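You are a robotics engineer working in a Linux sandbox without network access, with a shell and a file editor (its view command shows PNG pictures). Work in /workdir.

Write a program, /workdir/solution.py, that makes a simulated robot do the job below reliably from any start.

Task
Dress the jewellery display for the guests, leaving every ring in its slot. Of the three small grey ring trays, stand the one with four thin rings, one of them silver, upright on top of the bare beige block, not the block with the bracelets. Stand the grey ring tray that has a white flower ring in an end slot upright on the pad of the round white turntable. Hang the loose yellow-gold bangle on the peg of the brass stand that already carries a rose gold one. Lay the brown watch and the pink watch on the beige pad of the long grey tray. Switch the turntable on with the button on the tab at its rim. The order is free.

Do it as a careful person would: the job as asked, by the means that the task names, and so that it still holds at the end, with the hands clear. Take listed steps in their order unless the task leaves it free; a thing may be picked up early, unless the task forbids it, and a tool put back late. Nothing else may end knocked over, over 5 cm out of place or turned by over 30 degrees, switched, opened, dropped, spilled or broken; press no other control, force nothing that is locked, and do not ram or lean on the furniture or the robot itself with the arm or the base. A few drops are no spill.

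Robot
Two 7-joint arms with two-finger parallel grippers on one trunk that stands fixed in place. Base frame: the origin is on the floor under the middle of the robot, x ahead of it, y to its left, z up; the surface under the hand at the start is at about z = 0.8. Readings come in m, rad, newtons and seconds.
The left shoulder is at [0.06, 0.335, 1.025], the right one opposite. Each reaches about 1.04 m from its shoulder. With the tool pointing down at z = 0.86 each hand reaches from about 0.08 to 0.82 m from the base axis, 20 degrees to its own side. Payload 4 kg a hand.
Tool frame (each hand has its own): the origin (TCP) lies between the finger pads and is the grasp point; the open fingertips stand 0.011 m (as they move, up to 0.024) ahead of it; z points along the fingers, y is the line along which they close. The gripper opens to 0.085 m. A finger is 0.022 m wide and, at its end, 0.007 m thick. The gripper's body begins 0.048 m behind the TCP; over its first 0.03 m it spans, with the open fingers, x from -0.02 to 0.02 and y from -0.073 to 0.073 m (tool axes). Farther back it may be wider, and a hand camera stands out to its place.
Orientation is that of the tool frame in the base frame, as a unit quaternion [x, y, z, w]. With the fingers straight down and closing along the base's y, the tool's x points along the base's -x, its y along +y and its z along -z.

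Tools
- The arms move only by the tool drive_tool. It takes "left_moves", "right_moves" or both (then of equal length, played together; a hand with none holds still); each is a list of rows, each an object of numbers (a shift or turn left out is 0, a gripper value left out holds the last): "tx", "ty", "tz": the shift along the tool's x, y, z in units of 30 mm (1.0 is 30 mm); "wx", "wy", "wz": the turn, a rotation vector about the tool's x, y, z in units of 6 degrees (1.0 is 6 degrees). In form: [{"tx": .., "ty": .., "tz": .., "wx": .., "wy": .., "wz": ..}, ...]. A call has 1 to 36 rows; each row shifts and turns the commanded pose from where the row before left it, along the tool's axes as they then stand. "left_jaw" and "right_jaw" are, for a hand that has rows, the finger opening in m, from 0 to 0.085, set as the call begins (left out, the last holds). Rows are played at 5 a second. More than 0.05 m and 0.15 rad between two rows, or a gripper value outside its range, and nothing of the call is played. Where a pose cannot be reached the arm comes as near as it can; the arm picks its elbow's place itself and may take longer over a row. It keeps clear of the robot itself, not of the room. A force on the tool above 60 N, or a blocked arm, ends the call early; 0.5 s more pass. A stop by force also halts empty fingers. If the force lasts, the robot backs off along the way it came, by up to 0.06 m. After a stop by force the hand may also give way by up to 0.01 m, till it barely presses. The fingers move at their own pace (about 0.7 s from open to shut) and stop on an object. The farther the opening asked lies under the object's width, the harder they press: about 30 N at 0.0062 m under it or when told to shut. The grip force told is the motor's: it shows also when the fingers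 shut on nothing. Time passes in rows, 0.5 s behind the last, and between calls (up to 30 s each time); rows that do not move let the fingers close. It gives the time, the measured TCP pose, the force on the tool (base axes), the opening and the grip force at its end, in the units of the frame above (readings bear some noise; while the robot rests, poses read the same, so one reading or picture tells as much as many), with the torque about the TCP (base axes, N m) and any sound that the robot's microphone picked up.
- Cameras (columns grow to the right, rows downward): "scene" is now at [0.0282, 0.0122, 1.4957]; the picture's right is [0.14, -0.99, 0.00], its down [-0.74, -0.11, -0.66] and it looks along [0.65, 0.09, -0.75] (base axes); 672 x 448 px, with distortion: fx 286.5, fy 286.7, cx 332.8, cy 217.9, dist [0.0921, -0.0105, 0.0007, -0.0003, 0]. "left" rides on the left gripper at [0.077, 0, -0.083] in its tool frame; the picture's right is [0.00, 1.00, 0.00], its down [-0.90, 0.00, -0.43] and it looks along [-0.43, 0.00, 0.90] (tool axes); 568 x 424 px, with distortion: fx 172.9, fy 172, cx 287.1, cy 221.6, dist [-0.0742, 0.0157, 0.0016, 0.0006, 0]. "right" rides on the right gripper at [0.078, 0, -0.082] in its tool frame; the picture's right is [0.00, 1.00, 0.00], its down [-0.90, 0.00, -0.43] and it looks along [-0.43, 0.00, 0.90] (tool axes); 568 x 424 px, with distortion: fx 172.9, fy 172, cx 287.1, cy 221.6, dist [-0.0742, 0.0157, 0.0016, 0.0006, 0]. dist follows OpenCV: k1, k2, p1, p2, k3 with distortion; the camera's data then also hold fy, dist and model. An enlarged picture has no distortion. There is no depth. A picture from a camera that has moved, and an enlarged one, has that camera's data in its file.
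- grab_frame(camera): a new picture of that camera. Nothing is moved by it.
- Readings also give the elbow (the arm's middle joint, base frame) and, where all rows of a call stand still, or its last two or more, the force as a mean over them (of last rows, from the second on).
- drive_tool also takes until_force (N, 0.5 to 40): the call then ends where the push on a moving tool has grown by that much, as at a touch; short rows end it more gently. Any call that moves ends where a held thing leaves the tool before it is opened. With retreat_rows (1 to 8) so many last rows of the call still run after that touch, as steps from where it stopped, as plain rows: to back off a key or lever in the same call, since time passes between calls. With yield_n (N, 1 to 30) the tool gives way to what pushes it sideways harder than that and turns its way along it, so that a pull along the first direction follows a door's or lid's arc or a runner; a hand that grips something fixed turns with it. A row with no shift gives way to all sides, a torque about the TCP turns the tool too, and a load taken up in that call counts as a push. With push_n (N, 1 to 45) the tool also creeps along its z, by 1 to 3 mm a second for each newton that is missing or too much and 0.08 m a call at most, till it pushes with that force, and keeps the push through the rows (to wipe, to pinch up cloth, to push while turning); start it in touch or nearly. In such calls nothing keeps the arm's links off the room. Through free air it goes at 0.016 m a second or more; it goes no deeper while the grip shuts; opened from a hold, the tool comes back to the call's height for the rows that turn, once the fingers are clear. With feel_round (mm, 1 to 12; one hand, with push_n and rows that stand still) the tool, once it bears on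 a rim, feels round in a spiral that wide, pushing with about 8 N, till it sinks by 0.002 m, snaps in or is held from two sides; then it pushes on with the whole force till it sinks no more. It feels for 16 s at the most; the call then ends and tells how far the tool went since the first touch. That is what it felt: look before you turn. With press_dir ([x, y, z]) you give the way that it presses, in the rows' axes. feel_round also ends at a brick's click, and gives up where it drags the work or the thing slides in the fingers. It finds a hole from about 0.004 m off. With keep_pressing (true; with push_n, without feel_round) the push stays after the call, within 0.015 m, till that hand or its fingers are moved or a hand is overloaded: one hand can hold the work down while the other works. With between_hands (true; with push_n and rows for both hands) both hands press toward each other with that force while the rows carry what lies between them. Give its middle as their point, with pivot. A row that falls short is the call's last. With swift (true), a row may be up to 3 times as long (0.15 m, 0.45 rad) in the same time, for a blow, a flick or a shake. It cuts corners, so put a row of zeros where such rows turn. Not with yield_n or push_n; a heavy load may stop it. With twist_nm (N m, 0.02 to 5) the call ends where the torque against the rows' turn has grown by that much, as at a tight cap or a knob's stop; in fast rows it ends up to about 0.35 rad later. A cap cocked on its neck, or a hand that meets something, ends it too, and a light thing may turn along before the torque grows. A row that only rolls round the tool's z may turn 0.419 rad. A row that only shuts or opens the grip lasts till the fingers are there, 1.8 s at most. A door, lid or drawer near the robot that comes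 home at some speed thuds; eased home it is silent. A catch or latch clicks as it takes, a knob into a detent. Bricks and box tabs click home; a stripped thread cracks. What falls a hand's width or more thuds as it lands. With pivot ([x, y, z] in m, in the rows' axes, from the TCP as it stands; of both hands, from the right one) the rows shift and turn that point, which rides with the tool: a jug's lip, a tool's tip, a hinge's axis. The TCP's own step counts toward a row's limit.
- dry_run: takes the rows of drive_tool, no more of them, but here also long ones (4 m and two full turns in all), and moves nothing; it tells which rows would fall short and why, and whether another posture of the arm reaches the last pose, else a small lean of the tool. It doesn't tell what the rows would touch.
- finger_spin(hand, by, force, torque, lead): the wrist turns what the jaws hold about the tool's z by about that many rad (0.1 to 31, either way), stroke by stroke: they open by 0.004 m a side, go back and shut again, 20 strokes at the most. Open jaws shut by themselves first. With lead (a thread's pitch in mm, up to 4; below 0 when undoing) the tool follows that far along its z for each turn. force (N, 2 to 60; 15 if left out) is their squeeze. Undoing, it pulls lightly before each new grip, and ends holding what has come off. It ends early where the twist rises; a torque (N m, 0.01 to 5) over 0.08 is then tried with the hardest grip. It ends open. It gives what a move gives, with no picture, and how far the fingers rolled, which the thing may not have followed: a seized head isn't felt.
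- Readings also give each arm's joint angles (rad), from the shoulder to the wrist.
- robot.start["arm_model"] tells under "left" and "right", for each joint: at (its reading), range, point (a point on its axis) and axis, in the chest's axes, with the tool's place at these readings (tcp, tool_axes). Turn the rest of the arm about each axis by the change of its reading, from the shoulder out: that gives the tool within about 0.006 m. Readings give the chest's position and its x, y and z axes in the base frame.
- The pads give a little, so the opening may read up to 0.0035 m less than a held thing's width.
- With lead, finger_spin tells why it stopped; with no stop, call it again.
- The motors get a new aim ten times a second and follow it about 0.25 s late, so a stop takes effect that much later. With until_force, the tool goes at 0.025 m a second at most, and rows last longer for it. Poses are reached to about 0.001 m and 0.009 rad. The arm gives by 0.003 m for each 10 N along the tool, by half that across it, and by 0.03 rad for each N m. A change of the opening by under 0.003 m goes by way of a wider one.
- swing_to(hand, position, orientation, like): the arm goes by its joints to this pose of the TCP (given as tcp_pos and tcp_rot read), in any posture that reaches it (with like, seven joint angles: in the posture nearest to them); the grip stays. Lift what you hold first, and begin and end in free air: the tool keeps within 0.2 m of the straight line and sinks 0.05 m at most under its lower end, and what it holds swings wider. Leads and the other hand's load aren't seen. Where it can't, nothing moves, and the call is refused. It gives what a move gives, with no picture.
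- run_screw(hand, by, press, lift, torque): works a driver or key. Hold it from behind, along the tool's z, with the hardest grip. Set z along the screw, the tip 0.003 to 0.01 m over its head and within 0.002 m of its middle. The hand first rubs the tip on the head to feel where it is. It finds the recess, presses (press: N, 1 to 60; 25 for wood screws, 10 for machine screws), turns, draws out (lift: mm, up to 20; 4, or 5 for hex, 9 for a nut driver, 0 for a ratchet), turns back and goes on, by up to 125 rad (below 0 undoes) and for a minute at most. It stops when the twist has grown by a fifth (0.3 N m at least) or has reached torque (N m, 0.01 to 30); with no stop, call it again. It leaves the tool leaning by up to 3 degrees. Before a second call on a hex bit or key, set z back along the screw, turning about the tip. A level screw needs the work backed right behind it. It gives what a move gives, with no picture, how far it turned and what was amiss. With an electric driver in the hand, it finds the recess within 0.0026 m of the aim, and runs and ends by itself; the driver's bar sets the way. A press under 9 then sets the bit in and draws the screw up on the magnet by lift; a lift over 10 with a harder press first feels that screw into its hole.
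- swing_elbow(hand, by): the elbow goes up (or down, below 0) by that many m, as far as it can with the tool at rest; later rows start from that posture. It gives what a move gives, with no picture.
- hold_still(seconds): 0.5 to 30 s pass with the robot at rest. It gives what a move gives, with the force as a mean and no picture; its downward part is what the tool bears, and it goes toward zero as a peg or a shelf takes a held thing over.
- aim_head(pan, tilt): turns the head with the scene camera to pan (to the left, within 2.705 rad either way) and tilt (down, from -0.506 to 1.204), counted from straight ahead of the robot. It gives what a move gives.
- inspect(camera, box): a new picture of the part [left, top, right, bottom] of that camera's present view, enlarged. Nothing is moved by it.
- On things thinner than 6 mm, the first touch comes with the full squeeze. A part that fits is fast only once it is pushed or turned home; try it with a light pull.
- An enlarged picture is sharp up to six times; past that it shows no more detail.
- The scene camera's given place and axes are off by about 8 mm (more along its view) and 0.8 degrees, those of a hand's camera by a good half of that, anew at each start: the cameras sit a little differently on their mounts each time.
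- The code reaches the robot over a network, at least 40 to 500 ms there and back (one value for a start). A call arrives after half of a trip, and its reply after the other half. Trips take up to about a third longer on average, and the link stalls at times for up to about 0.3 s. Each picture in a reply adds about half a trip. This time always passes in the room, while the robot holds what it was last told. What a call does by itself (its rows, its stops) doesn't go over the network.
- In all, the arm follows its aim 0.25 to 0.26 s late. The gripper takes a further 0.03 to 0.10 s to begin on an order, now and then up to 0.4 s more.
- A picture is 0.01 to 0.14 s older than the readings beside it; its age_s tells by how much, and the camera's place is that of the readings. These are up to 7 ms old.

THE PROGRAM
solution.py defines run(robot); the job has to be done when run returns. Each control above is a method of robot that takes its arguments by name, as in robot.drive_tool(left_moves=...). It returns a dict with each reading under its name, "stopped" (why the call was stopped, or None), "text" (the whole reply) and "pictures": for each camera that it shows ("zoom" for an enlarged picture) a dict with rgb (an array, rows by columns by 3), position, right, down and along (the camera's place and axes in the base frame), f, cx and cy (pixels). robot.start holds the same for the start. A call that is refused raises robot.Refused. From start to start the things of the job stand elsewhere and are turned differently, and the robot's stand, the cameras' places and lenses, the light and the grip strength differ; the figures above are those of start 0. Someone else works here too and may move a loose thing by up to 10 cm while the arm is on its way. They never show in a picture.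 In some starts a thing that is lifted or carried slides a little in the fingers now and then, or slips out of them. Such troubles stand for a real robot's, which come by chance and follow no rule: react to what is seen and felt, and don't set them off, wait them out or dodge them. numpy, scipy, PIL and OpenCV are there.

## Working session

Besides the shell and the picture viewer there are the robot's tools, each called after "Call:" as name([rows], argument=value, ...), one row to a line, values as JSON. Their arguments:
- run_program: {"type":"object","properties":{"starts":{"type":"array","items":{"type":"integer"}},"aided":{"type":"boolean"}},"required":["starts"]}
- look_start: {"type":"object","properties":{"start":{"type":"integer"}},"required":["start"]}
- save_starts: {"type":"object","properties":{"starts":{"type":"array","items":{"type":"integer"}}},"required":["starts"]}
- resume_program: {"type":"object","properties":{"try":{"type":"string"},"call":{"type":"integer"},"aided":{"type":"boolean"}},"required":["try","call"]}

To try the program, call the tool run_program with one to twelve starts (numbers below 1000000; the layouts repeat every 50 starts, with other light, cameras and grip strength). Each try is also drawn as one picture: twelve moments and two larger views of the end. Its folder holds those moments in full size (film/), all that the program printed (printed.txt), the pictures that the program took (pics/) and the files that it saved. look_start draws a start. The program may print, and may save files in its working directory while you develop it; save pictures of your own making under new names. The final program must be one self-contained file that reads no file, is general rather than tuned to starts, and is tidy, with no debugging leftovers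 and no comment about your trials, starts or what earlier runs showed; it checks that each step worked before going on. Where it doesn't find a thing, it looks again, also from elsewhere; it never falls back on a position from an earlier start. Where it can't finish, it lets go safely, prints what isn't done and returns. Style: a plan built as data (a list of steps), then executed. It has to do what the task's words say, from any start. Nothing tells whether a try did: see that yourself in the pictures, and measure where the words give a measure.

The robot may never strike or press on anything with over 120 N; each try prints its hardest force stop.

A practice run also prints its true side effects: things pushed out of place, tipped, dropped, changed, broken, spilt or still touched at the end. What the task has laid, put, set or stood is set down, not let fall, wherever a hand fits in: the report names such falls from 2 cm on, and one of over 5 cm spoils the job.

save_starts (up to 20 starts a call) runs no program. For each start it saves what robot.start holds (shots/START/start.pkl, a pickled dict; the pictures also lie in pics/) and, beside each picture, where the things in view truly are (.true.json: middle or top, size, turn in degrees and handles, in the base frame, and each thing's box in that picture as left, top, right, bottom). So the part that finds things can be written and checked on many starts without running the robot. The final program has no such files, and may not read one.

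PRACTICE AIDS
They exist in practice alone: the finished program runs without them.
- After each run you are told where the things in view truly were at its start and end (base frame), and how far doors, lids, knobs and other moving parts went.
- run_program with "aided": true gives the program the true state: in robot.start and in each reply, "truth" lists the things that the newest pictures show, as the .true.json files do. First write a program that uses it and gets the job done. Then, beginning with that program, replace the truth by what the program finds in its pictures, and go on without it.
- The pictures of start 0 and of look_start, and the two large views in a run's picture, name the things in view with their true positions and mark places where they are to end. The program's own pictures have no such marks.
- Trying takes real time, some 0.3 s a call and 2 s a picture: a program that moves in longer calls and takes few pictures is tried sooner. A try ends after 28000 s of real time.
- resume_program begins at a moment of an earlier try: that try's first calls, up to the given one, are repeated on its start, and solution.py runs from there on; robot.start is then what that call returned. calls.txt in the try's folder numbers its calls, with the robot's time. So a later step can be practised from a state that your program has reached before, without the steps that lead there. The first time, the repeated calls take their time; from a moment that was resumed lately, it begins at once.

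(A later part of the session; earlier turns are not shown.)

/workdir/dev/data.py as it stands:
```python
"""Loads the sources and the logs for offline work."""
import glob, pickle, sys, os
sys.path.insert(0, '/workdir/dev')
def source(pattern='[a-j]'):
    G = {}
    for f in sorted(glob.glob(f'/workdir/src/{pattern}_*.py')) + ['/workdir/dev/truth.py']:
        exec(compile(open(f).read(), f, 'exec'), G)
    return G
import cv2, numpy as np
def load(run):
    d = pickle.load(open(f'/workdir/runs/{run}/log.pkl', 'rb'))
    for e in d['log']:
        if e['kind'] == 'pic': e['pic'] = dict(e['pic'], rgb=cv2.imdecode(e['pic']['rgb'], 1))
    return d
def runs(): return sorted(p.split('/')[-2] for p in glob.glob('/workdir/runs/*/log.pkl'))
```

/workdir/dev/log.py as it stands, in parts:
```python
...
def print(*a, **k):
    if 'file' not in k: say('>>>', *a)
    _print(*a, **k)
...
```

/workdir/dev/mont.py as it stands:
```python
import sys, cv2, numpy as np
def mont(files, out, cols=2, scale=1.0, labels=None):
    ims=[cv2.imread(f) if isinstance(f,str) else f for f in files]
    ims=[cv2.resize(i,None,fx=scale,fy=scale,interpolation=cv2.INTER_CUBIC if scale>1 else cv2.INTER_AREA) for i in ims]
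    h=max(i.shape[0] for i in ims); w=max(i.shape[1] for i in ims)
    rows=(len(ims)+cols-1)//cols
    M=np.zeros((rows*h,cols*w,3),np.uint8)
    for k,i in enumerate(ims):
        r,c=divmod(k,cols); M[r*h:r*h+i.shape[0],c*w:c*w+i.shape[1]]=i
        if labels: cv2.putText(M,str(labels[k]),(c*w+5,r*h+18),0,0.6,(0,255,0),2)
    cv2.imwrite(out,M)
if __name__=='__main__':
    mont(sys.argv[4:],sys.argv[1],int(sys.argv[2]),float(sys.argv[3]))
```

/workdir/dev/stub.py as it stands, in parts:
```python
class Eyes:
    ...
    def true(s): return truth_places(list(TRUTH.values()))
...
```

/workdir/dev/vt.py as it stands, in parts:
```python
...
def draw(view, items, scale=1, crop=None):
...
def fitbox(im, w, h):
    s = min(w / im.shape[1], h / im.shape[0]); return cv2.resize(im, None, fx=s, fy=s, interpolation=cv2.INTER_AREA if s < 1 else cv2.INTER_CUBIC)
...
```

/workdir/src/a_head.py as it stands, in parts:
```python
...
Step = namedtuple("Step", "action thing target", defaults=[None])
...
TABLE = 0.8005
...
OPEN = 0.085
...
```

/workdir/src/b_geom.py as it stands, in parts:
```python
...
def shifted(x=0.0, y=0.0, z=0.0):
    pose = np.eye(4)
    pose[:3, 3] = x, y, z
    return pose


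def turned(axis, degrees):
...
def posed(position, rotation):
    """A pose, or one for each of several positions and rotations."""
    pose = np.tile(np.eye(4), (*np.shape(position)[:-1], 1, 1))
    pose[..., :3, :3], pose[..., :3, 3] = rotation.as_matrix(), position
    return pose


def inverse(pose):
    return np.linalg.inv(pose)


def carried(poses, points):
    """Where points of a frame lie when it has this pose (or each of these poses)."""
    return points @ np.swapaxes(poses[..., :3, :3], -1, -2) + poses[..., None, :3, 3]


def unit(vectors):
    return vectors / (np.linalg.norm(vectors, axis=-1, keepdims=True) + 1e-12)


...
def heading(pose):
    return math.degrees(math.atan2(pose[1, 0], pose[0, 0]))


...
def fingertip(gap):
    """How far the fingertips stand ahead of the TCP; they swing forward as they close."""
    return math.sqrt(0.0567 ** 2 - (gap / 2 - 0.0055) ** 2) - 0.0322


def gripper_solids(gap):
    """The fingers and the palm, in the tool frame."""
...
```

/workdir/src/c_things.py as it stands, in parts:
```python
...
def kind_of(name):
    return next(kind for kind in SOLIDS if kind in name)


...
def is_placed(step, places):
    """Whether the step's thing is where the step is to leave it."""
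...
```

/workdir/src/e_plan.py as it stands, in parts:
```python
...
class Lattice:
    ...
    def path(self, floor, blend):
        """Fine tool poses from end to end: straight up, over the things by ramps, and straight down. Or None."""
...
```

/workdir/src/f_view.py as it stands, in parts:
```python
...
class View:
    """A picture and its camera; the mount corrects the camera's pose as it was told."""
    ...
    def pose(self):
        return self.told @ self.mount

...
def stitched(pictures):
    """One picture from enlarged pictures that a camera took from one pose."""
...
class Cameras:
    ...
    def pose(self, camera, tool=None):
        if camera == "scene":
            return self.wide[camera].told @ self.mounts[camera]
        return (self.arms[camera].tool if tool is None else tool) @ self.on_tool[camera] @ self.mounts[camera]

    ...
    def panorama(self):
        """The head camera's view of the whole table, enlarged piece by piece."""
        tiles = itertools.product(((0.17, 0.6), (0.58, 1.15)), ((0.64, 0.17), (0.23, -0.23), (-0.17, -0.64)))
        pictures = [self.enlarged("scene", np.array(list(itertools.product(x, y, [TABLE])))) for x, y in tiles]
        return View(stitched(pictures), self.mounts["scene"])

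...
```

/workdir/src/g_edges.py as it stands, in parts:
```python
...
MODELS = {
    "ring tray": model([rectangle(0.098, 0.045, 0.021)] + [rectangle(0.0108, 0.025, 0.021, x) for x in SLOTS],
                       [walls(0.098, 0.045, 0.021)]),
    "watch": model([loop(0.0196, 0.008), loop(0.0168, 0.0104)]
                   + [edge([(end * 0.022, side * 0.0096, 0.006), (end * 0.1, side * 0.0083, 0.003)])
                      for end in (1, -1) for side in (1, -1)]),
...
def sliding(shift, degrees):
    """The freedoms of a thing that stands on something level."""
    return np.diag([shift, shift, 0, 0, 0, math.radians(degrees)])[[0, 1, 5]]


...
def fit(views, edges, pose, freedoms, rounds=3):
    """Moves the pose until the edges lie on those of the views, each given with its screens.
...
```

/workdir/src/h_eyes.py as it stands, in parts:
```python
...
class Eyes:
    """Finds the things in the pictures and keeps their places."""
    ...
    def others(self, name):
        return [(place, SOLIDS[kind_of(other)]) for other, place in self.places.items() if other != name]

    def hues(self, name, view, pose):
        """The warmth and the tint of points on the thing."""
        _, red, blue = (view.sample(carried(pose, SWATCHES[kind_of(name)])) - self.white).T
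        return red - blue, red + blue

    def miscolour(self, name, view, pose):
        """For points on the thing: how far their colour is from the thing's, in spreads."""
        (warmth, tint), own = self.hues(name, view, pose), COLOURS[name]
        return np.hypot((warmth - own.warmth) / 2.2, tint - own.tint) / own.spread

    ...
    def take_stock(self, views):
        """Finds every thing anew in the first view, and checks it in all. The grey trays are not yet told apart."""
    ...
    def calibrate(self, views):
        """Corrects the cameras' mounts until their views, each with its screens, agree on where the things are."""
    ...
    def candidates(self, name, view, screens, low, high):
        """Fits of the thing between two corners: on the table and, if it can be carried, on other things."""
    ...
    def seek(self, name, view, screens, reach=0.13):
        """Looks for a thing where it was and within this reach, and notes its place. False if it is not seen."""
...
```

View /workdir/view/a.png

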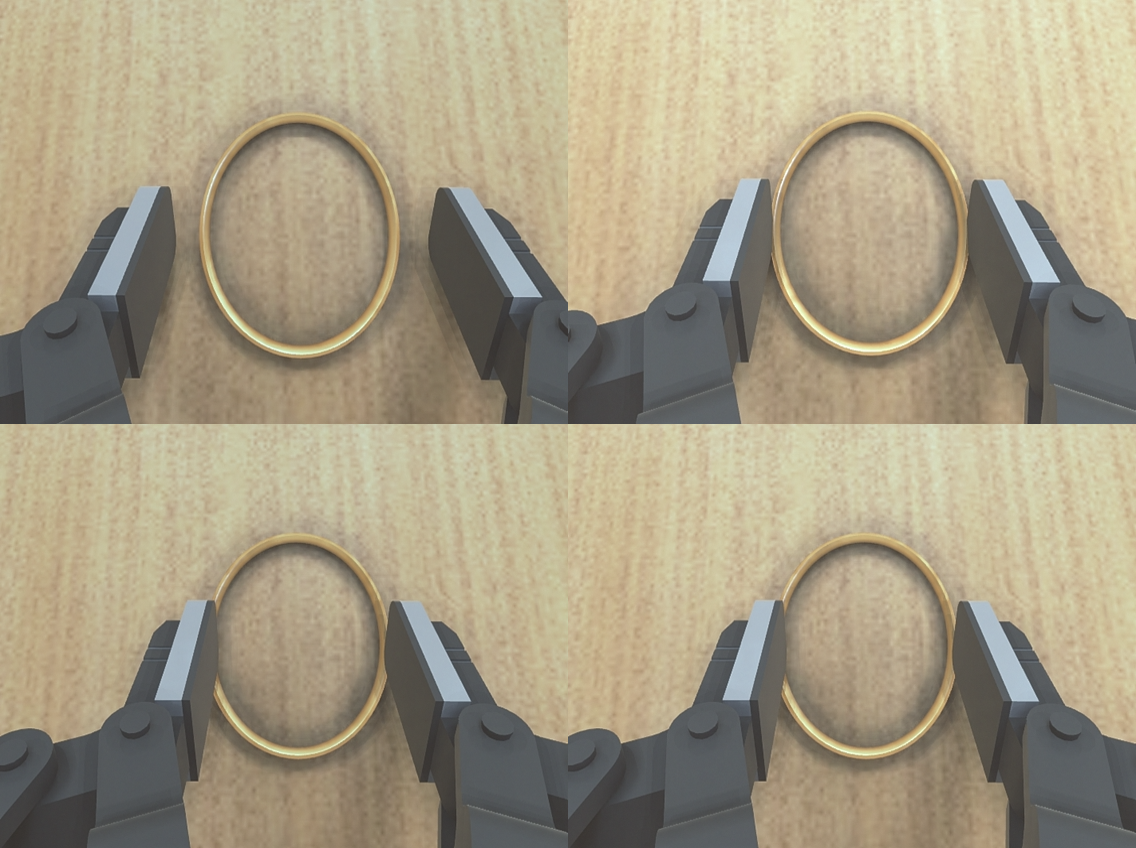

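```bash
cd /workdir/dev; export OMP_NUM_THREADS=1 OPENBLAS_NUM_THREADS=1; cat > raw.py <<'E'
"""Loads the pictures of a run without log (unaided)."""
from vt import *
import json
from PIL import Image
def pics_of(run, images=True):
    out = []
    for f in sorted(glob.glob(f'/workdir/runs/{run}/pics/*.json')):
        if f.endswith('.true.json'): continue
        j = json.load(open(f)); n, cam = os.path.basename(f)[:-5].split('_')
        j.update(n=int(n), cam=cam, file=f[:-5] + '.png')
        if images: j['rgb'] = np.array(Image.open(j['file']).convert('RGB'))
        for k in ('position', 'right', 'down', 'along'): j[k] = np.array(j[k])
        out.append(j)
    return sorted(out, key=lambda j: j['n'])
def told(p): return posed(p['position'], Rotation.from_matrix(np.array([p['right'], p['down'], p['along']]).T))
E
cat > n21.py <<'E'
from raw import *
B = {20: (.451, -.365), 21: (.35, -.417), 22: (.316, -.408), 23: (.355, -.402), 24: (.445, -.41), 25: (.388, -.329), 26: (.386, -.384), 27: (.361, -.323), 28: (.502, -.138), 29: (.361, -.456)}
d = pickle.load(open('/workdir/runs/018_start13/log.pkl', 'rb'))['start']
on = inverse(posed(d['right_tcp_pos'], Rotation.from_quat(d['right_tcp_rot']))) @ told(d['pictures']['right'])
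for r in ('018_start11', '018_start16', '018_start57'):
    d = pickle.load(open(f'/workdir/runs/{r}/log.pkl', 'rb'))['start']
    print((inverse(posed(d['right_tcp_pos'], Rotation.from_quat(d['right_tcp_rot']))) @ told(d['pictures']['right']))[:3].round(4).tolist())
for s, b in B.items():
    for p in pics_of(f'019_start{s}', False):
        if p['cam'] != 'right': continue
        tool = told(p) @ inverse(on)
        if tool[2, 3] > 0.832 or np.linalg.norm(tool[:2, 3] - b) > 0.05: continue
        c = carried(tool, np.array([[x, 0, fingertip(0.054)] for x in (-0.011, 0.011)])); c = c[c[:, 2].argmin()]
        fw = unit(tool[:3, 2] * (1, 1, 0)); t = np.array([*b, 0.803])
        print(s, p['n'], 'lean %.0f' % math.degrees(math.acos(-tool[2, 2])), 'corner z %.1f' % (1000 * (c[2] - 0.8)), 'ahead %.1f side %.1f' % (1000 * (c - t) @ fw, 1000 * (c - t) @ tool[:3, 1]))
E
python3 n21.py
```

```text
[[0.001, -0.9012, -0.4335, 0.0775], [1.0, 0.0009, 0.0004, 0.0001], [0.0, -0.4335, 0.9012, -0.0828]]
[[-0.0009, -0.9028, -0.43, 0.0772], [1.0, -0.0009, -0.0001, 0.0005], [-0.0003, -0.43, 0.9028, -0.083]]
[[-0.001, -0.9036, -0.4284, 0.0771], [1.0, -0.0005, -0.0013, 0.0004], [0.001, -0.4284, 0.9036, -0.0832]]
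20 342 lean 40 corner z -0.1 ahead 0.2 side 1.9
20 373 lean 40 corner z 2.6 ahead 43.5 side -18.5
21 168 lean 40 corner z 2.1 ahead -1.5 side 3.1
22 179 lean 40 corner z 2.4 ahead -3.5 side 1.8
22 211 lean 50 corner z -0.1 ahead -1.8 side 20.3
22 239 lean 50 corner z -0.7 ahead 5.4 side 22.8
22 268 lean 40 corner z 1.5 ahead -24.6 side 15.8
23 193 lean 40 corner z 0.4 ahead -0.5 side 0.9
24 161 lean 40 corner z 0.3 ahead 1.2 side 0.6
25 175 lean 30 corner z 2.1 ahead -2.5 side 2.3
26 166 lean 40 corner z 1.6 ahead -0.7 side 0.4
27 164 lean 40 corner z 1.7 ahead -3.8 side 1.2
27 192 lean 40 corner z 2.1 ahead 1.3 side 1.1
27 221 lean 40 corner z 2.0 ahead 3.6 side 6.2
27 249 lean 40 corner z 1.2 ahead 8.0 side 4.8
27 278 lean 40 corner z 2.5 ahead 12.5 side 7.0
27 307 lean 40 corner z 2.0 ahead 16.8 side 7.1
27 334 lean 40 corner z 2.0 ahead 19.3 side 4.9
27 444 lean 40 corner z 2.2 ahead 21.9 side 3.4
27 472 lean 40 corner z 1.6 ahead 26.0 side 6.8
27 500 lean 50 corner z 0.1 ahead 31.4 side 10.3
28 199 lean 40 corner z 1.4 ahead -3.3 side 0.8
29 483 lean 40 corner z 1.2 ahead -2.1 side -0.2
```

```bash
cd /workdir; for r in 008 009 010 011 012 013 014 017 018; do echo -n "$r: n=$(ls -d runs/${r}_start* 2>/dev/null | wc -l) "; cat runs/${r}_start*/printed.txt 2>/dev/null | grep -oE "(watch|bangle|tray) has slipped" | sort | uniq -c | tr '\n' ' '; echo; done; for s in 20 21 22 23 24 25; do echo "== $s"; python3 - <<E
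import re
L=[l.split() for l in open('runs/019_start$s/calls.txt') if l[0].isdigit()]
# show the calls after each grab that is followed by 5+ drives (a squeeze)
for i,l in enumerate(L):
    if l[3]=='grab_frame' and all(x[3]=='drive_tool' for x in L[i+1:i+7]) and len(L)>i+7:
        out=[]
        for a,b in zip(L[i+5:i+22],L[i+6:i+23]):
            out.append('%s%.1f'%(b[3][:3] if b[3]!='drive_tool' else '',float(b[1])-float(a[1])))
            if b[3]=='inspect': break
        print(l[0],l[1],' '.join(out))
E
done
```

```text
008: n=4       3 watch has slipped 
009: n=8       2 bangle has slipped       3 watch has slipped 
010: n=1 
011: n=1 
012: n=1 
013: n=1 
014: n=1 
017: n=10       1 tray has slipped       7 watch has slipped 
018: n=8       1 bangle has slipped       5 watch has slipped 
== 20
69 152.7 1.4 dry3.1 4.2 1.6 2.2 dry0.8 5.4 1.8 ins0.1
99 201.6 2.0 2.4 dry0.9 5.2 1.8 ins0.1
127 254.9 1.6 1.6 2.4 dry0.9 6.4 1.8 ins0.1
158 301.6 1.4 1.7 2.4 dry0.9 5.2 1.8 ins0.1
185 352.6 2.7 2.4 dry0.7 5.4 1.8 ins0.0
214 398.8 1.3 1.6 2.2 dry1.0 5.4 1.8 ins0.1
244 443.1 2.9 2.4 dry0.8 5.2 1.8 ins0.1
267 479.6 1.4 dry3.3 6.7 gra0.1 dry0.4 0.8 0.8 1.4 2.2 1.1 1.7 2.1 dry1.2 6.0 0.8 swi4.6 1.9
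305 549.5 1.4 dry2.9 dry0.7 1.8 1.6 2.2 dry0.5 4.4 1.6 ins0.1
334 595.5 1.4 dry2.5 dry1.5 dry4.3 dry1.5 dry1.6 4.9 5.3 1.6 2.4 dry0.3 5.2 0.8 swi5.6 1.7 ins0.1
369 661.4 1.4 dry3.1 7.2 2.8 1.6 2.2 dry0.4 3.5 1.9 ins0.0
399 715.7 1.4 dry1.7 5.2 gra0.1 dry1.1 0.8 0.8 4.6 2.2 4.6 1.6 2.2 dry0.4 5.5 1.8 ins0.1
434 779.9 1.4 dry2.7 6.0 6.0 gra0.1 dry0.4 2.0 0.8 1.2 2.9 1.9 2.3 dry0.5 4.4 4.4 1.8 ins0.1
469 845.3 1.4 dry2.6 5.4 5.2 gra0.1 dry0.8 0.8 0.8 1.2 3.2 1.2 1.6 2.4 dry0.5 4.1 1.8 ins0.1
508 909.9 1.8 1.6 2.4 dry1.0 5.5 1.8 ins0.1
567 1024.3 2.5 2.4 dry0.8 5.6 1.8 ins0.1
590 1064.6 1.6 2.4 dry0.7 5.8 1.8 ins0.1
613 1103.6 2.2 2.4 dry0.8 5.8 1.8 ins0.4
636 1145.1 2.5 2.3 dry0.9 5.8 1.8 ins0.1
== 21
71 180.4 1.7 dry2.7 6.5 gra0.4 dry0.8 1.1 1.3 1.5 2.6 1.4 1.9 2.7 dry1.3 6.0 2.0 ins0.4
105 247.6 1.9 dry3.0 7.5 gra0.3 dry0.9 1.1 1.1 1.5 3.1 1.9 2.7 dry1.1 6.4 2.1 ins0.4
141 320.2 1.7 dry3.5 6.4 4.9 1.9 2.7 dry0.7 3.8 1.2 swi5.5 2.1 ins0.3
188 468.1 1.7 dry3.6 5.3 1.9 2.7 dry0.8 4.0 2.1 ins0.5
216 531.5 1.7 dry2.0 4.9 5.1 gra0.4 dry1.4 1.1 1.4 4.8 2.8 4.7 1.4 2.0 2.5 dry0.8 5.1 1.9
252 611.7 1.7 dry1.6 7.5 gra0.3 dry0.9 2.2 1.2 1.5 3.3 1.9 2.7 dry1.0 6.7 2.1 ins0.4
286 681.8 1.7 dry3.0 5.8 5.7 gra0.4 dry1.2 1.0 1.1 1.6 3.7 1.5 1.9 2.7 dry0.9 4.2 2.1 ins0.3
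== 22
68 158.2 1.4 dry2.8 7.0 gra0.1 dry0.5 0.9 0.8 1.3 2.1 1.6 2.6 dry1.2 7.2 1.9 ins0.2
115 239.6 1.4 dry4.7 7.3 gra0.1 dry0.7 0.8 0.9 1.2 2.5 1.7 2.6 dry1.2 6.6 1.9 ins0.1
151 304.6 1.5 dry1.9 3.1 1.7 2.2 dry0.6 6.7 1.8 ins0.2
180 351.4 1.5 1.7 2.2 dry0.4 4.1 1.8 ins0.2
206 390.4 1.5 1.7 2.3 dry0.5 4.0 1.7 ins0.1
233 433.5 1.5 dry1.7 4.1 gra0.1 dry1.0 0.8 0.9 4.5 1.6 4.1 1.1 1.7 2.4 dry0.7 7.8 1.7 ins0.3
269 504.1 1.5 dry3.0 7.9 7.6 gra0.2 dry0.6 2.1 0.8 1.3 3.0 1.6 2.3 dry0.7 7.6 1.9 ins0.1
303 574.7 1.5 dry1.7 4.9 gra0.2 dry0.9 0.9 0.9 1.2 3.7 1.7 2.4 dry0.9 6.0 1.9 ins0.2
== 23
69 152.2 1.4 dry2.8 7.2 gra0.2 dry0.4 0.9 0.8 1.3 2.2 1.1 1.6 2.5 dry1.1 6.9 1.8 ins0.2
103 210.3 1.5 dry2.5 3.2 1.6 2.5 dry0.5 4.3 1.8 ins0.1
129 254.2 1.4 dry2.8 6.2 gra0.2 dry0.5 0.8 0.9 1.2 2.2 1.7 2.4 dry1.1 6.2 1.9 ins0.1
165 314.5 1.5 dry2.5 5.1 2.8 1.7 2.2 dry0.5 2.7 0.9 swi5.0 1.9 ins0.1
230 478.1 1.5 dry2.1 4.7 gra0.1 dry1.0 0.8 1.1 4.6 1.9 5.0 1.6 2.1 dry0.6 4.8 1.7 ins0.1
264 544.7 1.4 dry3.1 6.8 6.7 gra0.1 dry0.5 1.6 0.9 1.2 3.9 1.6 2.3 dry0.7 7.7 0.8 swi5.5 1.9
300 620.5 1.4 dry1.9 5.1 5.0 gra0.2 dry0.6 0.9 0.8 1.3 3.7 1.7 2.4 dry0.6 6.2 1.8 ins0.2
== 24
67 149.0 1.5 dry3.0 6.5 gra0.2 dry0.6 0.8 0.9 1.3 2.3 1.7 2.5 dry1.1 6.5 1.9 ins0.2
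100 208.3 1.5 dry3.1 6.6 gra0.2 dry0.6 0.9 1.1 1.3 2.5 1.1 1.7 2.5 dry0.9 5.9 1.9 ins0.1
137 271.1 1.5 dry2.0 4.7 gra0.2 dry0.9 0.9 0.9 4.5 3.3 1.7 2.3 dry0.7 7.7 0.9 swi6.4 1.9 ins0.2
173 344.7 1.5 dry1.8 7.9 gra0.2 dry0.5 1.3 0.9 2.0 3.4 2.5 2.4 dry0.7 7.3 1.9 ins0.2
206 409.1 1.4 dry1.6 5.4 gra0.2 dry1.0 0.9 0.9 1.3 3.3 1.7 2.5 dry0.7 7.3 1.9 ins0.2
== 25
79 156.7 1.5 dry2.9 7.2 gra0.2 dry0.5 0.9 1.1 1.1 2.3 1.1 1.7 2.5 4.9 swi7.8 1.9 ins0.2
114 226.4 1.5 dry2.5 6.1 gra0.2 dry0.7 0.9 0.8 1.4 2.0 1.3 1.8 2.4 dry1.0 5.7 1.8 ins0.2
150 289.4 1.4 dry2.0 3.9 1.8 2.5 dry0.6 3.5 2.0 ins0.2
179 353.5 1.5 dry2.3 6.8 gra0.2 dry1.0 0.8 0.9 4.5 1.9 4.5 1.7 2.3 dry0.6 3.3 0.9 swi13.2 1.8
216 432.4 1.5 dry1.9 6.1 6.1 gra0.2 dry0.5 1.7 0.8 1.3 3.7 1.8 2.5 dry0.5 4.7 1.9 ins0.2
265 526.8 1.5 dry2.0 7.2 gra0.2 dry0.9 1.0 0.9 1.3 3.2 1.7 2.5 dry0.6 4.5 1.9 ins0.2
```

```bash
cd /workdir/dev; export OMP_NUM_THREADS=1 OPENBLAS_NUM_THREADS=1; cat >> raw.py <<'E'
ON = np.array([[0, -0.9027, -0.4303, 0.0772], [1, 0, 0, 0.0003], [0, -0.4303, 0.9027, -0.083], [0, 0, 0, 1]])
class Cam: pass
def survey(run):
    """Replays the survey; gives the pictures, the cameras, the eyes and the panorama."""
    P = pics_of(run); c = Cam(); c.mounts = {k: np.eye(4) for k in ('scene', 'left', 'right')}; E = Eyes(c, {})
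    Q = [p for p in P if p['n'] > 0]
    views = [(p['cam'], View(p, c.mounts[p['cam']]), hand_scr(p)) for p in Q[:8]]
    v = View(stitched(Q[9:15]), c.mounts['scene'])
    E.take_stock([(v, [])]); first = dict(E.places)
    E.calibrate([*views, ('scene', v, [])])
    E.take_stock([(v, []), *(x[1:] for x in views)])
    return P, c, E, v, views, first
def hand_scr(p, gap=OPEN): return [(told(p) @ inverse(ON), gripper_solids(gap))]
def tell(places): 
    for k, p in places.items(): print('  ', k, p[:3, 3].round(3), round(heading(p)))
E
cat > n22.py <<'E'
from raw import *
P, c, E, v, views, first = survey(sys.argv[1])
tell(first); print(); tell(E.places); print('white', E.white)
pickle.dump((c.mounts, E.places, E.white), open(f'/workdir/runs/{sys.argv[1]}/cal.pkl', 'wb'))
for n in ('pink watch', 'brown watch'):
    for m in ('pink watch', 'brown watch'):
        if m in E.places: print(n, 'at', m, np.round(np.median(E.hues(n, v, E.places[m]), 1), 2), np.median(E.miscolour(n, v, E.places[m])).round(2))
cv2.imwrite('/workdir/view/a.png', fitbox(draw(v, [(p, MODELS[kind_of(n)].edges, [], (0, 255, 0)) for n, p in E.places.items()]), 1500, 1000))
E
time python3 n22.py 019_start29
```

```text
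   turntable [ 0.326 -0.234  0.8  ] -109
   pink watch [0.366 0.26  0.8  ] 86
   brown watch [0.449 0.318 0.8  ] 89
   bare block [0.335 0.02  0.8  ] 82
   brass stand [ 0.567 -0.43   0.8  ] -81
   long tray [0.817 0.241 0.8  ] 90
   gold bangle [ 0.358 -0.434  0.8  ] 69
   green ring tray [0.885 0.042 0.8  ] 90
   pink ring tray [ 0.884 -0.067  0.8  ] 90
   thin ring tray [0.718 0.001 0.8  ] 138
   flower ring tray [0.481 0.111 0.8  ] 90
   third ring tray [ 0.545 -0.059  0.8  ] -1
   bracelet block [0.619 0.185 0.8  ] 90
   plinth [ 0.649 -0.186  0.8  ] 91

   turntable [ 0.326 -0.249  0.8  ] -108
   pink watch [0.366 0.244 0.8  ] 85
   brown watch [0.449 0.301 0.8  ] 89
   bare block [0.336 0.006 0.8  ] 82
   brass stand [ 0.568 -0.449  0.8  ] -81
   long tray [0.811 0.223 0.8  ] 90
   gold bangle [ 0.359 -0.454  0.8  ] 78
   green ring tray [0.88  0.023 0.8  ] 91
   pink ring tray [ 0.88  -0.085  0.8  ] 91
   thin ring tray [ 0.715 -0.016  0.8  ] 138
   flower ring tray [0.481 0.095 0.8  ] 90
   third ring tray [ 0.545 -0.075  0.8  ] -1
   bracelet block [0.617 0.168 0.8  ] 90
   plinth [ 0.649 -0.203  0.8  ] 92
white [ 5.479748    0.14783406 -0.04308836]
pink watch at pink watch [0.46 0.86] 0.46
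pink watch at brown watch [0.7  0.02] 3.8
brown watch at pink watch [0.46 0.86] 3.26
brown watch at brown watch [0.7  0.02] 0.28
real	0m36.932s
user	0m36.092s
sys	0m0.887s
```

View /workdir/view/a.png

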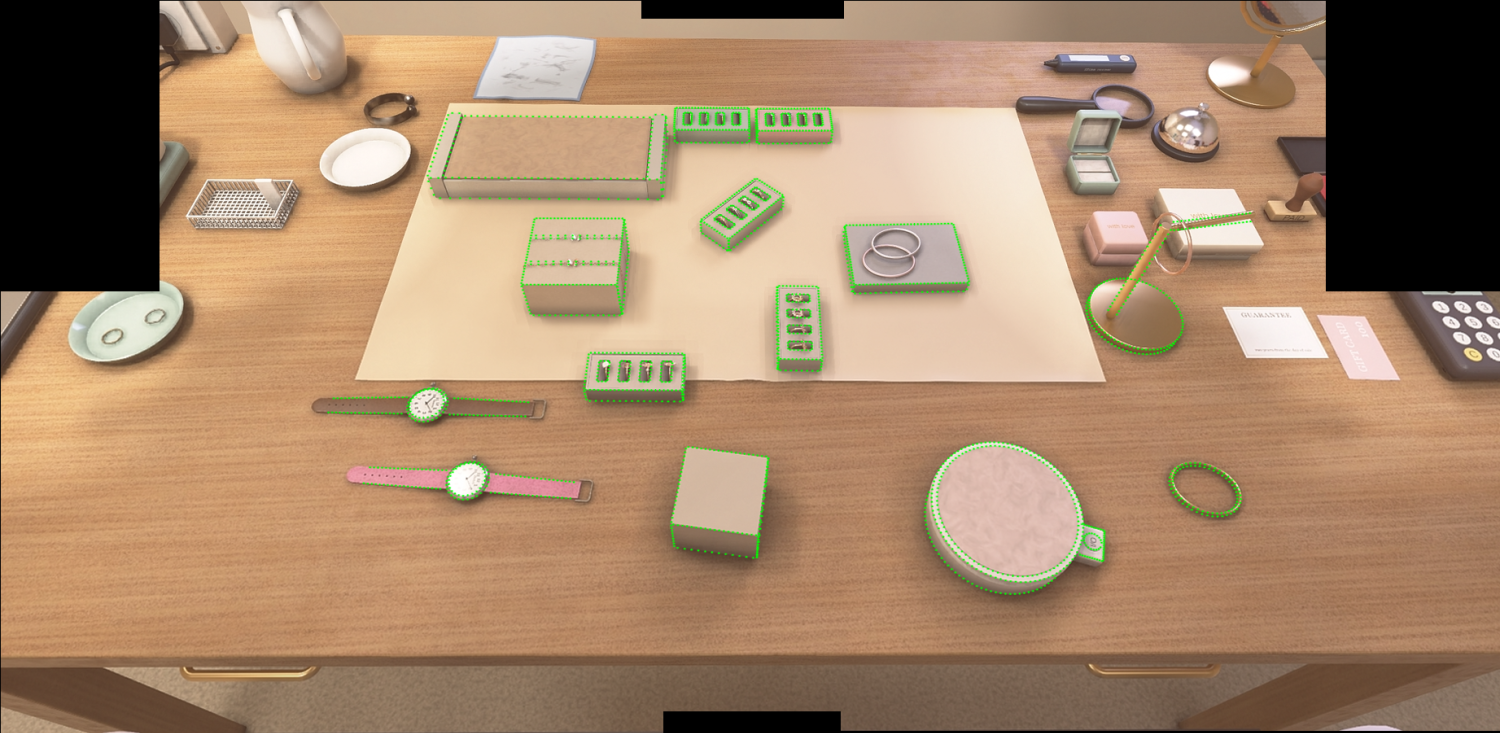

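```bash
cd /workdir/dev; export OMP_NUM_THREADS=1 OPENBLAS_NUM_THREADS=1; cat >> raw.py <<'E'
def restored(run):
    P = {p['n']: p for p in pics_of(run)}; c = Cam(); c.mounts, places, white = pickle.load(open(f'/workdir/runs/{run}/cal.pkl', 'rb'))
    E = Eyes(c, places); E.white = white
    return P, c, E
def view_of(P, n, c, gap=OPEN):
    p = P[n]; cam = p['cam']
    if cam == 'zoom': cam = 'scene' if p['position'][2] > 1.4 else P[max(k for k in P if k < n and P[k]['cam'] != 'zoom')]['cam']
    return View(p, c.mounts[cam]), ([] if cam == 'scene' else hand_scr(p, gap))
E
cat > n23.py <<'E'
"""n23.py RUN name pics...: replays seeks on raw pictures"""
from raw import *
P, c, E = restored(sys.argv[1]); name = sys.argv[2]
for n in map(int, sys.argv[3:]):
    v, s = view_of(P, n, c); k = E.places[name]; sh = MODELS[kind_of(name)]
    f = fit([(v, s + E.others(name))], sh.edges, k, sliding(0.005, 4))
    print(n, 'known', k[:3, 3].round(3), round(f.score, 2), f.count, len(sh.edges))
    for f in E.candidates(name, v, s, k[:2, 3] - 0.13, k[:2, 3] + 0.13): print('    cand', f.pose[:3, 3].round(3), round(heading(f.pose)), round(f.score, 2), f.count, 'col', np.median(E.miscolour(name, v, f.pose)).round(2))
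    print('   ->', E.seek(name, v, s), E.places[name][:3, 3].round(3))
E
python3 n23.py 019_start29 "brown watch" 79 83 86
```

```text
79 known [0.449 0.301 0.8  ] 0.35 134 134
    cand [0.448 0.301 0.8  ] 89 0.35 134 col 0.28
    cand [0.361 0.241 0.811] 86 0.46 134 col 3.28
   -> True [0.361 0.241 0.811]
83 known [0.361 0.241 0.811] 0.12 134 134
    cand [0.448 0.3   0.8  ] 89 0.39 134 col 0.4
   -> True [0.448 0.3   0.8  ]
86 known [0.448 0.3   0.8  ] 0.38 134 134
    cand [0.449 0.3   0.8  ] 89 0.39 134 col 0.38
    cand [0.368 0.234 0.811] 86 0.44 134 col 3.41
   -> True [0.368 0.234 0.811]
```

```bash
cd /workdir/dev; export OMP_NUM_THREADS=1 OPENBLAS_NUM_THREADS=1; python3 n22.py 019_start20 | tail -20; python3 - <<'E'
from raw import *
P=pics_of('019_start20',False)
for p in P:
    if p['cam']=='left' and p['n']>60:
        t=told(p)@inverse(ON)
        if t[2,3]<0.85 or p['n']>690: print(p['n'],t[:3,3].round(4),'z',t[:3,2].round(2),'y',t[:3,1].round(2), end=' | ' if p['n']>690 else '\n')
print([ (p['n'],p['cam'][0]) for p in P if p['n']>60])
E
```

```text
   turntable [ 0.421 -0.202  0.8  ] 152
   pink watch [0.372 0.409 0.8  ] 102
   brown watch [0.498 0.391 0.8  ] 99
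   bare block [0.32  0.035 0.8  ] 4
   brass stand [ 0.432 -0.497  0.8  ] -122
   long tray [0.864 0.224 0.8  ] 90
   gold bangle [ 0.452 -0.366  0.8  ] 28
   green ring tray [0.932 0.023 0.8  ] 91
   pink ring tray [ 0.932 -0.085  0.8  ] 91
   thin ring tray [0.584 0.064 0.8  ] 23
   flower ring tray [ 0.785 -0.052  0.8  ] 74
   third ring tray [ 0.596 -0.075  0.8  ] -1
   bracelet block [0.668 0.169 0.8  ] 90
   plinth [ 0.7   -0.203  0.8  ] 91
white [ 5.3922787   0.2464731  -0.15685093]
pink watch at pink watch [0.52 0.89] 0.31
pink watch at brown watch [0.68 0.06] 3.67
brown watch at pink watch [0.52 0.89] 3.38
brown watch at brown watch [0.68 0.06] 0.25
84 [0.492  0.3998 0.8257] z [ 0.36 -0.53 -0.76] y [-0.83 -0.56 -0.01]
119 [0.749  0.287  0.8281] z [ 0.24 -0.24 -0.94] y [-0.72 -0.7  -0.  ]
150 [0.752  0.2841 0.8271] z [ 0.34 -0.37 -0.87] y [ 0.74  0.67 -0.  ]
184 [0.7529 0.2803 0.8263] z [ 0.23 -0.26 -0.94] y [-0.76 -0.65 -0.  ]
214 [0.7502 0.2801 0.8275] z [ 0.32 -0.38 -0.87] y [-0.77 -0.64 -0.  ]
245 [0.746  0.2762 0.8269] z [ 0.45 -0.46 -0.77] y [-0.71 -0.7   0.  ]
277 [0.7519 0.2713 0.8275] z [ 0.34 -0.37 -0.86] y [-0.74 -0.67 -0.  ]
302 [0.3668 0.4186 0.8268] z [ 0.37 -0.52 -0.77] y [-0.82 -0.58 -0.  ]
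554 [0.7545 0.2699 0.8268] z [ 0.32 -0.38 -0.87] y [-0.76 -0.65 -0.  ]
616 [0.75   0.3723 0.8271] z [ 0.14 -0.48 -0.87] y [-0.96 -0.29 -0.  ]
639 [0.7525 0.3704 0.8276] z [ 0.15 -0.47 -0.87] y [0.95 0.3  0.  ]
663 [0.7549 0.3697 0.8277] z [ 0.14 -0.48 -0.86] y [-0.96 -0.27 -0.  ]
687 [0.757  0.3682 0.8271] z [ 0.12 -0.48 -0.87] y [-0.97 -0.24 -0.  ]
702 [0.7383 0.4285 0.8919] z [ 0.18 -0.61 -0.77] y [-0.96 -0.28 -0.  ] | 706 [0.7529 0.3927 0.8686] z [ 0.12 -0.63 -0.76] y [-0.98 -0.2   0.  ] | 711 [0.7571 0.3716 0.8265] z [ 0.13 -0.63 -0.77] y [-0.98 -0.2   0.  ] | 716 [0.8478 0.2365 0.9454] z [ 0.65  0.02 -0.76] y [ 0.03 -1.   -0.  ] | 723 [0.8806 0.2871 0.9477] z [ 0.44 -0.23 -0.87] y [-0.46 -0.89  0.  ] | 730 [0.8308 0.2664 0.9505] z [ 0.28 -0.4  -0.87] y [-0.87 -0.49 -0.05] | 740 [0.8308 0.2748 0.9489] z [ 0.31 -0.53 -0.79] y [-0.87 -0.49 -0.02] | 743 [0.8503 0.2408 0.9702] z [ 0.3  -0.52 -0.8 ] y [-0.87 -0.49 -0.01] | 746 [0.8681 0.2254 0.9851] z [ 0.5   0.02 -0.86] y [ 0.04 -1.   -0.  ] | 753 [0.8296 0.2744 0.9436] z [ 0.31 -0.52 -0.79] y [-0.87 -0.49 -0.02] | 756 [0.8494 0.2388 0.9705] z [ 0.31 -0.52 -0.79] y [-0.87 -0.49 -0.01] | 759 [0.8675 0.2193 0.9861] z [ 0.51  0.02 -0.86] y [ 0.04 -1.    0.  ] | 766 [0.8281 0.2726 0.9455] z [ 0.3  -0.53 -0.79] y [-0.88 -0.48 -0.01] | 769 [0.83  0.275 0.971] z [ 0.31 -0.52 -0.8 ] y [-0.87 -0.48 -0.02] | 776 [0.8292 0.2747 0.9438] z [ 0.31 -0.52 -0.79] y [-0.87 -0.49 -0.02] | 780 [0.8473 0.2387 0.9711] z [ 0.32 -0.52 -0.79] y [-0.87 -0.49 -0.02] | 783 [0.8678 0.2332 0.9863] z [ 0.5   0.02 -0.87] y [ 0.03 -1.   -0.01] | 790 [0.8303 0.2756 0.9444] z [ 0.31 -0.53 -0.79] y [-0.87 -0.49 -0.01] | 793 [0.8499 0.2386 0.9704] z [ 0.31 -0.53 -0.79] y [-0.87 -0.49 -0.01] | 796 [0.8583 0.2265 0.9568] z [ 0.65  0.03 -0.76] y [ 0.04 -1.   -0.01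] | 803 [0.832  0.2675 0.95  ] z [ 0.27 -0.39 -0.88] y [-0.87 -0.49 -0.05] | 806 [0.8503 0.2313 0.9246] z [ 0.27 -0.4  -0.88] y [-0.87 -0.48 -0.05] | 809 [0.8313 0.2674 0.9504] z [ 0.28 -0.4  -0.87] y [-0.87 -0.49 -0.06] | 812 [0.8127 0.3033 0.9736] z [ 0.27 -0.4  -0.88] y [-0.87 -0.48 -0.05] | [(61, 'r'), (62, 'z'), (65, 'r'), (66, 'z'), (70, 'z'), (71, 'z'), (75, 'l'), (79, 'l'), (84, 'l'), (101, 'z'), (102, 'z'), (105, 'l'), (109, 'l'), (113, 'l'), (119, 'l'), (131, 'z'), (132, 'z'), (136, 'l'), (141, 'l'), (145, 'l'), (150, 'l'), (164, 'z'), (165, 'z'), (168, 'l'), (171, 'l'), (175, 'l'), (179, 'l'), (184, 'l'), (198, 'z'), (199, 'z'), (202, 'l'), (206, 'l'), (210, 'l'), (214, 'l'), (226, 'z'), (227, 'z'), (231, 'l'), (234, 'l'), (237, 'l'), (241, 'l'), (245, 'l'), (258, 'z'), (259, 'z'), (263, 'l'), (266, 'l'), (269, 'l'), (273, 'l'), (277, 'l'), (289, 'z'), (290, 'z'), (293, 'l'), (298, 'l'), (302, 'l'), (311, 'l'), (326, 'z'), (327, 'z'), (328, 'z'), (332, 'r'), (333, 'z'), (337, 'r'), (338, 'z'), (342, 'r'), (358, 'z'), (359, 'z'), (362, 'r'), (363, 'z'), (367, 'r'), (368, 'z'), (373, 'r'), (395, 'z'), (396, 'z'), (399, 'r'), (400, 'z'), (404, 'r'), (405, 'z'), (410, 'r'), (425, 'z'), (426, 'z'), (430, 'r'), (431, 'z'), (435, 'r'), (436, 'z'), (441, 'r'), (450, 'r'), (463, 'z'), (464, 'z'), (465, 'z'), (468, 'r'), (472, 'r'), (478, 'r'), (488, 'r'), (501, 'z'), (502, 'z'), (503, 'z'), (506, 'r'), (510, 'r'), (514, 'r'), (525, 'r'), (537, 'z'), (538, 'z'), (539, 'z'), (542, 'l'), (545, 'l'), (549, 'l'), (554, 'l'), (567, 'z'), (568, 'z'), (571, 'l'), (574, 'l'), (586, 'z'), (589, 'l'), (592, 'l'), (604, 'z'), (608, 'l'), (612, 'l'), (616, 'l'), (627, 'z'), (628, 'z'), (631, 'l'), (635, 'l'), (639, 'l'), (651, 'z'), (652, 'z'), (655, 'l'), (659, 'l'), (663, 'l'), (674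, 'z'), (676, 'z'), (679, 'l'), (683, 'l'), (687, 'l'), (698, 'z'), (699, 'z'), (702, 'l'), (706, 'l'), (711, 'l'), (716, 'l'), (719, 'z'), (720, 'z'), (723, 'l'), (726, 'z'), (727, 'z'), (730, 'l'), (735, 'z'), (736, 'z'), (740, 'l'), (743, 'l'), (746, 'l'), (749, 'z'), (750, 'z'), (753, 'l'), (756, 'l'), (759, 'l'), (762, 'z'), (763, 'z'), (766, 'l'), (769, 'l'), (772, 'z'), (773, 'z'), (776, 'l'), (780, 'l'), (783, 'l'), (786, 'z'), (787, 'z'), (790, 'l'), (793, 'l'), (796, 'l'), (799, 'z'), (800, 'z'), (803, 'l'), (806, 'l'), (809, 'l'), (812, 'l'), (815, 'z'), (816, 'z'), (817, 'z'), (818, 'z'), (819, 'z'), (820, 'z'), (821, 'z'), (825, 'r'), (826, 'r'), (828, 'r'), (839, 'r'), (841, 'r')]
```

```bash
cd /workdir/dev; export OMP_NUM_THREADS=1 OPENBLAS_NUM_THREADS=1; cat > m.py <<'E'
"""m.py RUN pics...: montage of raw pictures -> view/a.png"""
import sys, glob, cv2, numpy as np
ims = []
for n in sys.argv[2:]:
    f = glob.glob(f'/workdir/runs/{sys.argv[1]}/pics/{int(n):03d}_*.png')[0]; im = cv2.resize(cv2.imread(f), (500, 373), interpolation=cv2.INTER_AREA)
    cv2.putText(im, n, (5, 20), 0, 0.7, (0, 0, 255), 2); ims.append(im)
while len(ims) % 3: ims.append(0 * ims[0])
cv2.imwrite('/workdir/view/a.png', np.vstack([np.hstack(ims[i:i + 3]) for i in range(0, len(ims), 3)]))
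E
python3 m.py 019_start20 102 119 150 184 277 616 663 711 720
```

```text
(no output)
```

View /workdir/view/a.png

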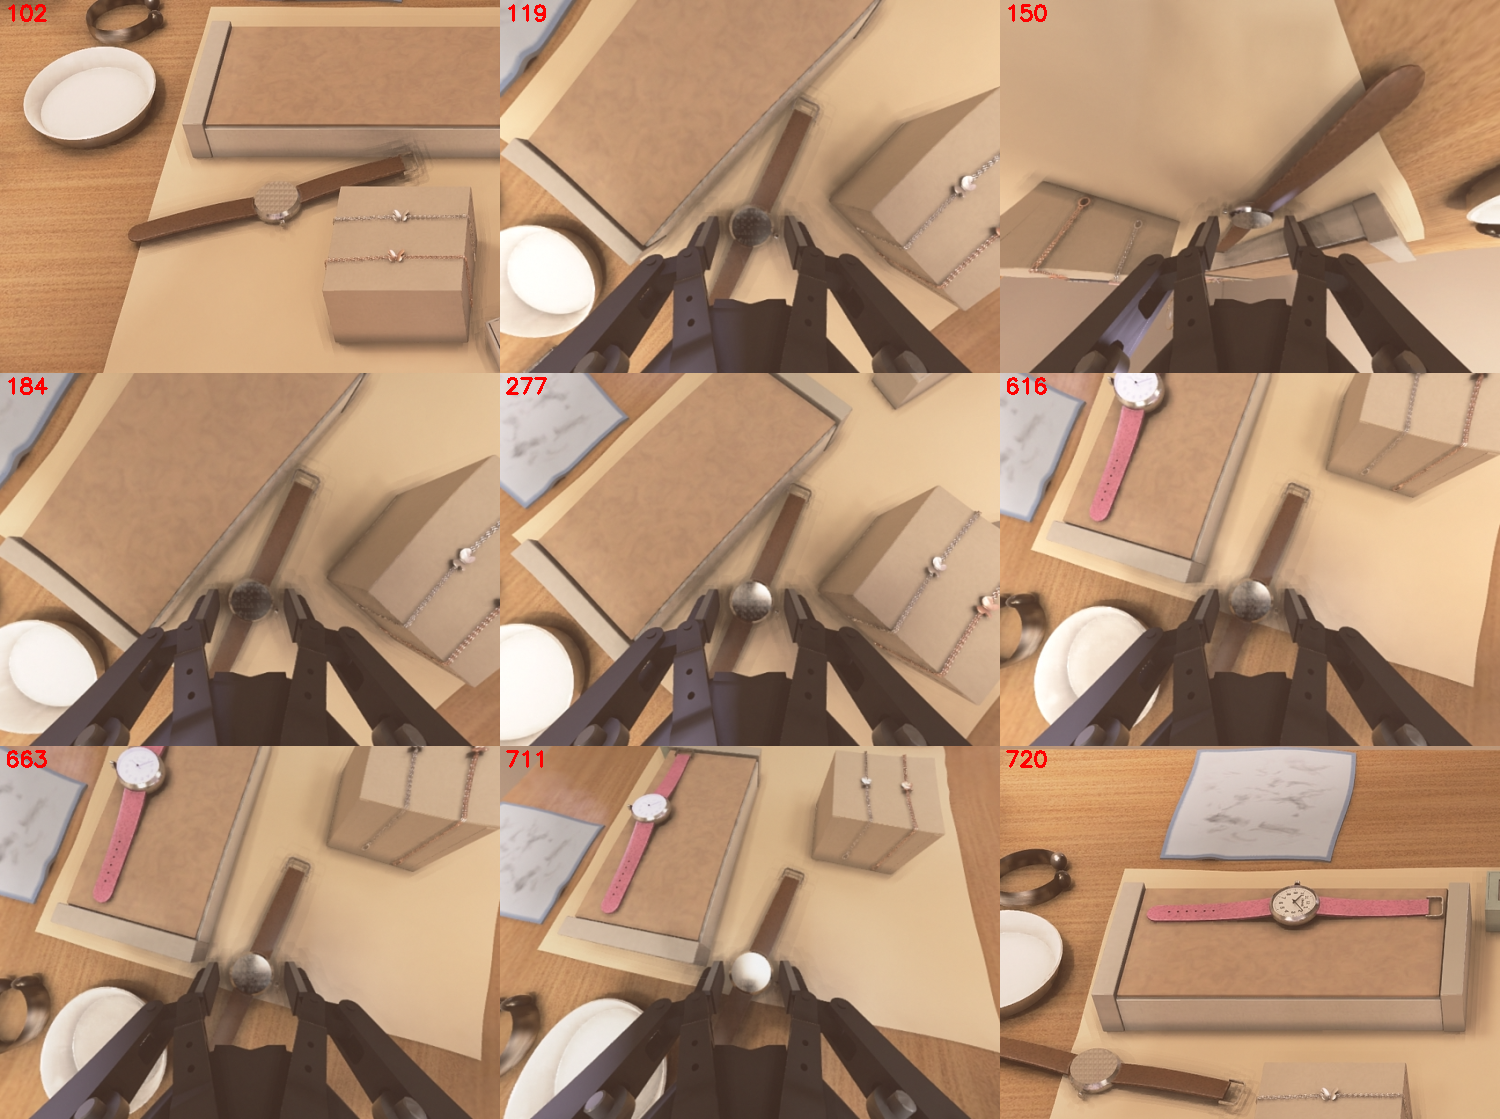

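```bash
cd /workdir; cat > solution.py <<'E'
import numpy as np
from scipy.spatial.transform import Rotation as R
def show(r, tag):
    print(tag, r['time'], r['left_tcp_pos'], r['left_finger_gap'], r['left_grasp_force'], r['left_force'], r.get('stopped'))
def tr(r):
    for t in r.get('truth') or []:
        if t['name'] == 'brown watch': print(t)
def run(robot):
    s = robot.start
    show(s, 'start'); print(s['left_tcp_rot']); tr(s)
    M = R.from_quat(s['left_tcp_rot']).as_matrix(); print(np.round(M, 3))
    w = 0.04
    robot.inspect(camera='left', box=[210, 200, 360, 312])
    for gap in w + 0.004 - 0.0032 * np.arange(5):
        r = robot.drive_tool(left_moves=[{"tx": 0.0}] * 2, left_jaw=float(gap)); show(r, '%.4f' % gap)
        robot.inspect(camera='left', box=[210, 200, 360, 312])
    tr(robot.grab_frame(camera='left'))
E
cd dev; export OMP_NUM_THREADS=1 OPENBLAS_NUM_THREADS=1; python3 - <<'E'
from raw import *
P,c,E=restored('019_start20')
E.places['brown watch']=shifted(0.76,0.359,TABLE)@turned('z',77)
E.places['pink watch']=shifted(0.892,0.221,TABLE+0.031)@turned('z',92)
for name,n in (('pink watch',328),('long tray',538),('long tray',567),('long tray',698),('long tray',719),('pink watch',720),('long tray',726),('pink watch',727)):
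    v,s=view_of(P,n,c); k=E.places[name]; sh=MODELS[kind_of(name)]
    f = fit([(v, s + E.others(name))], sh.edges, k, sliding(0.005, 4))
    print(name,n, 'known', k[:3, 3].round(3), round(f.score, 2), f.count, len(sh.edges))
    for f in E.candidates(name, v, s, k[:2, 3] - 0.13, k[:2, 3] + 0.13): print('    cand', f.pose[:3, 3].round(3), round(heading(f.pose)), round(f.score, 2), f.count, 'col', np.median(E.miscolour(name, v, f.pose)).round(2))
    print('   ->', E.seek(name, v, s), E.places[name][:3, 3].round(4), is_placed(Step('lay','pink watch','long tray'),E.places))
E
```

```text
pink watch 328 known [0.892 0.221 0.832] 0.0 0 134
   -> False [0.892  0.221  0.8315] True
long tray 538 known [0.864 0.224 0.8  ] 0.32 168 218
    cand [0.863 0.224 0.8  ] 90 0.33 168 col 0.15
   -> True [0.8633 0.224  0.8005] True
long tray 567 known [0.863 0.224 0.8  ] 0.3 168 218
    cand [0.863 0.224 0.8  ] 90 0.32 168 col 0.13
   -> True [0.8633 0.2238 0.8005] True
long tray 698 known [0.863 0.224 0.8  ] 0.33 168 218
    cand [0.863 0.224 0.8  ] 90 0.33 168 col 0.14
   -> True [0.8632 0.2238 0.8005] True
long tray 719 known [0.863 0.224 0.8  ] 0.33 168 218
    cand [0.863 0.224 0.8  ] 90 0.33 168 col 0.12
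   -> True [0.863  0.2239 0.8005] True
pink watch 720 known [0.892 0.221 0.832] 0.4 134 134
    cand [0.891 0.221 0.832] 92 0.41 134 col 0.13
   -> True [0.8915 0.2207 0.8315] True
long tray 726 known [0.863 0.224 0.8  ] 0.32 168 218
    cand [0.863 0.224 0.8  ] 90 0.32 168 col 0.13
   -> True [0.8632 0.2238 0.8005] True
pink watch 727 known [0.892 0.221 0.832] 0.4 134 134
    cand [0.891 0.221 0.832] 92 0.4 134 col 0.12
   -> True [0.8914 0.2204 0.8315] True
```

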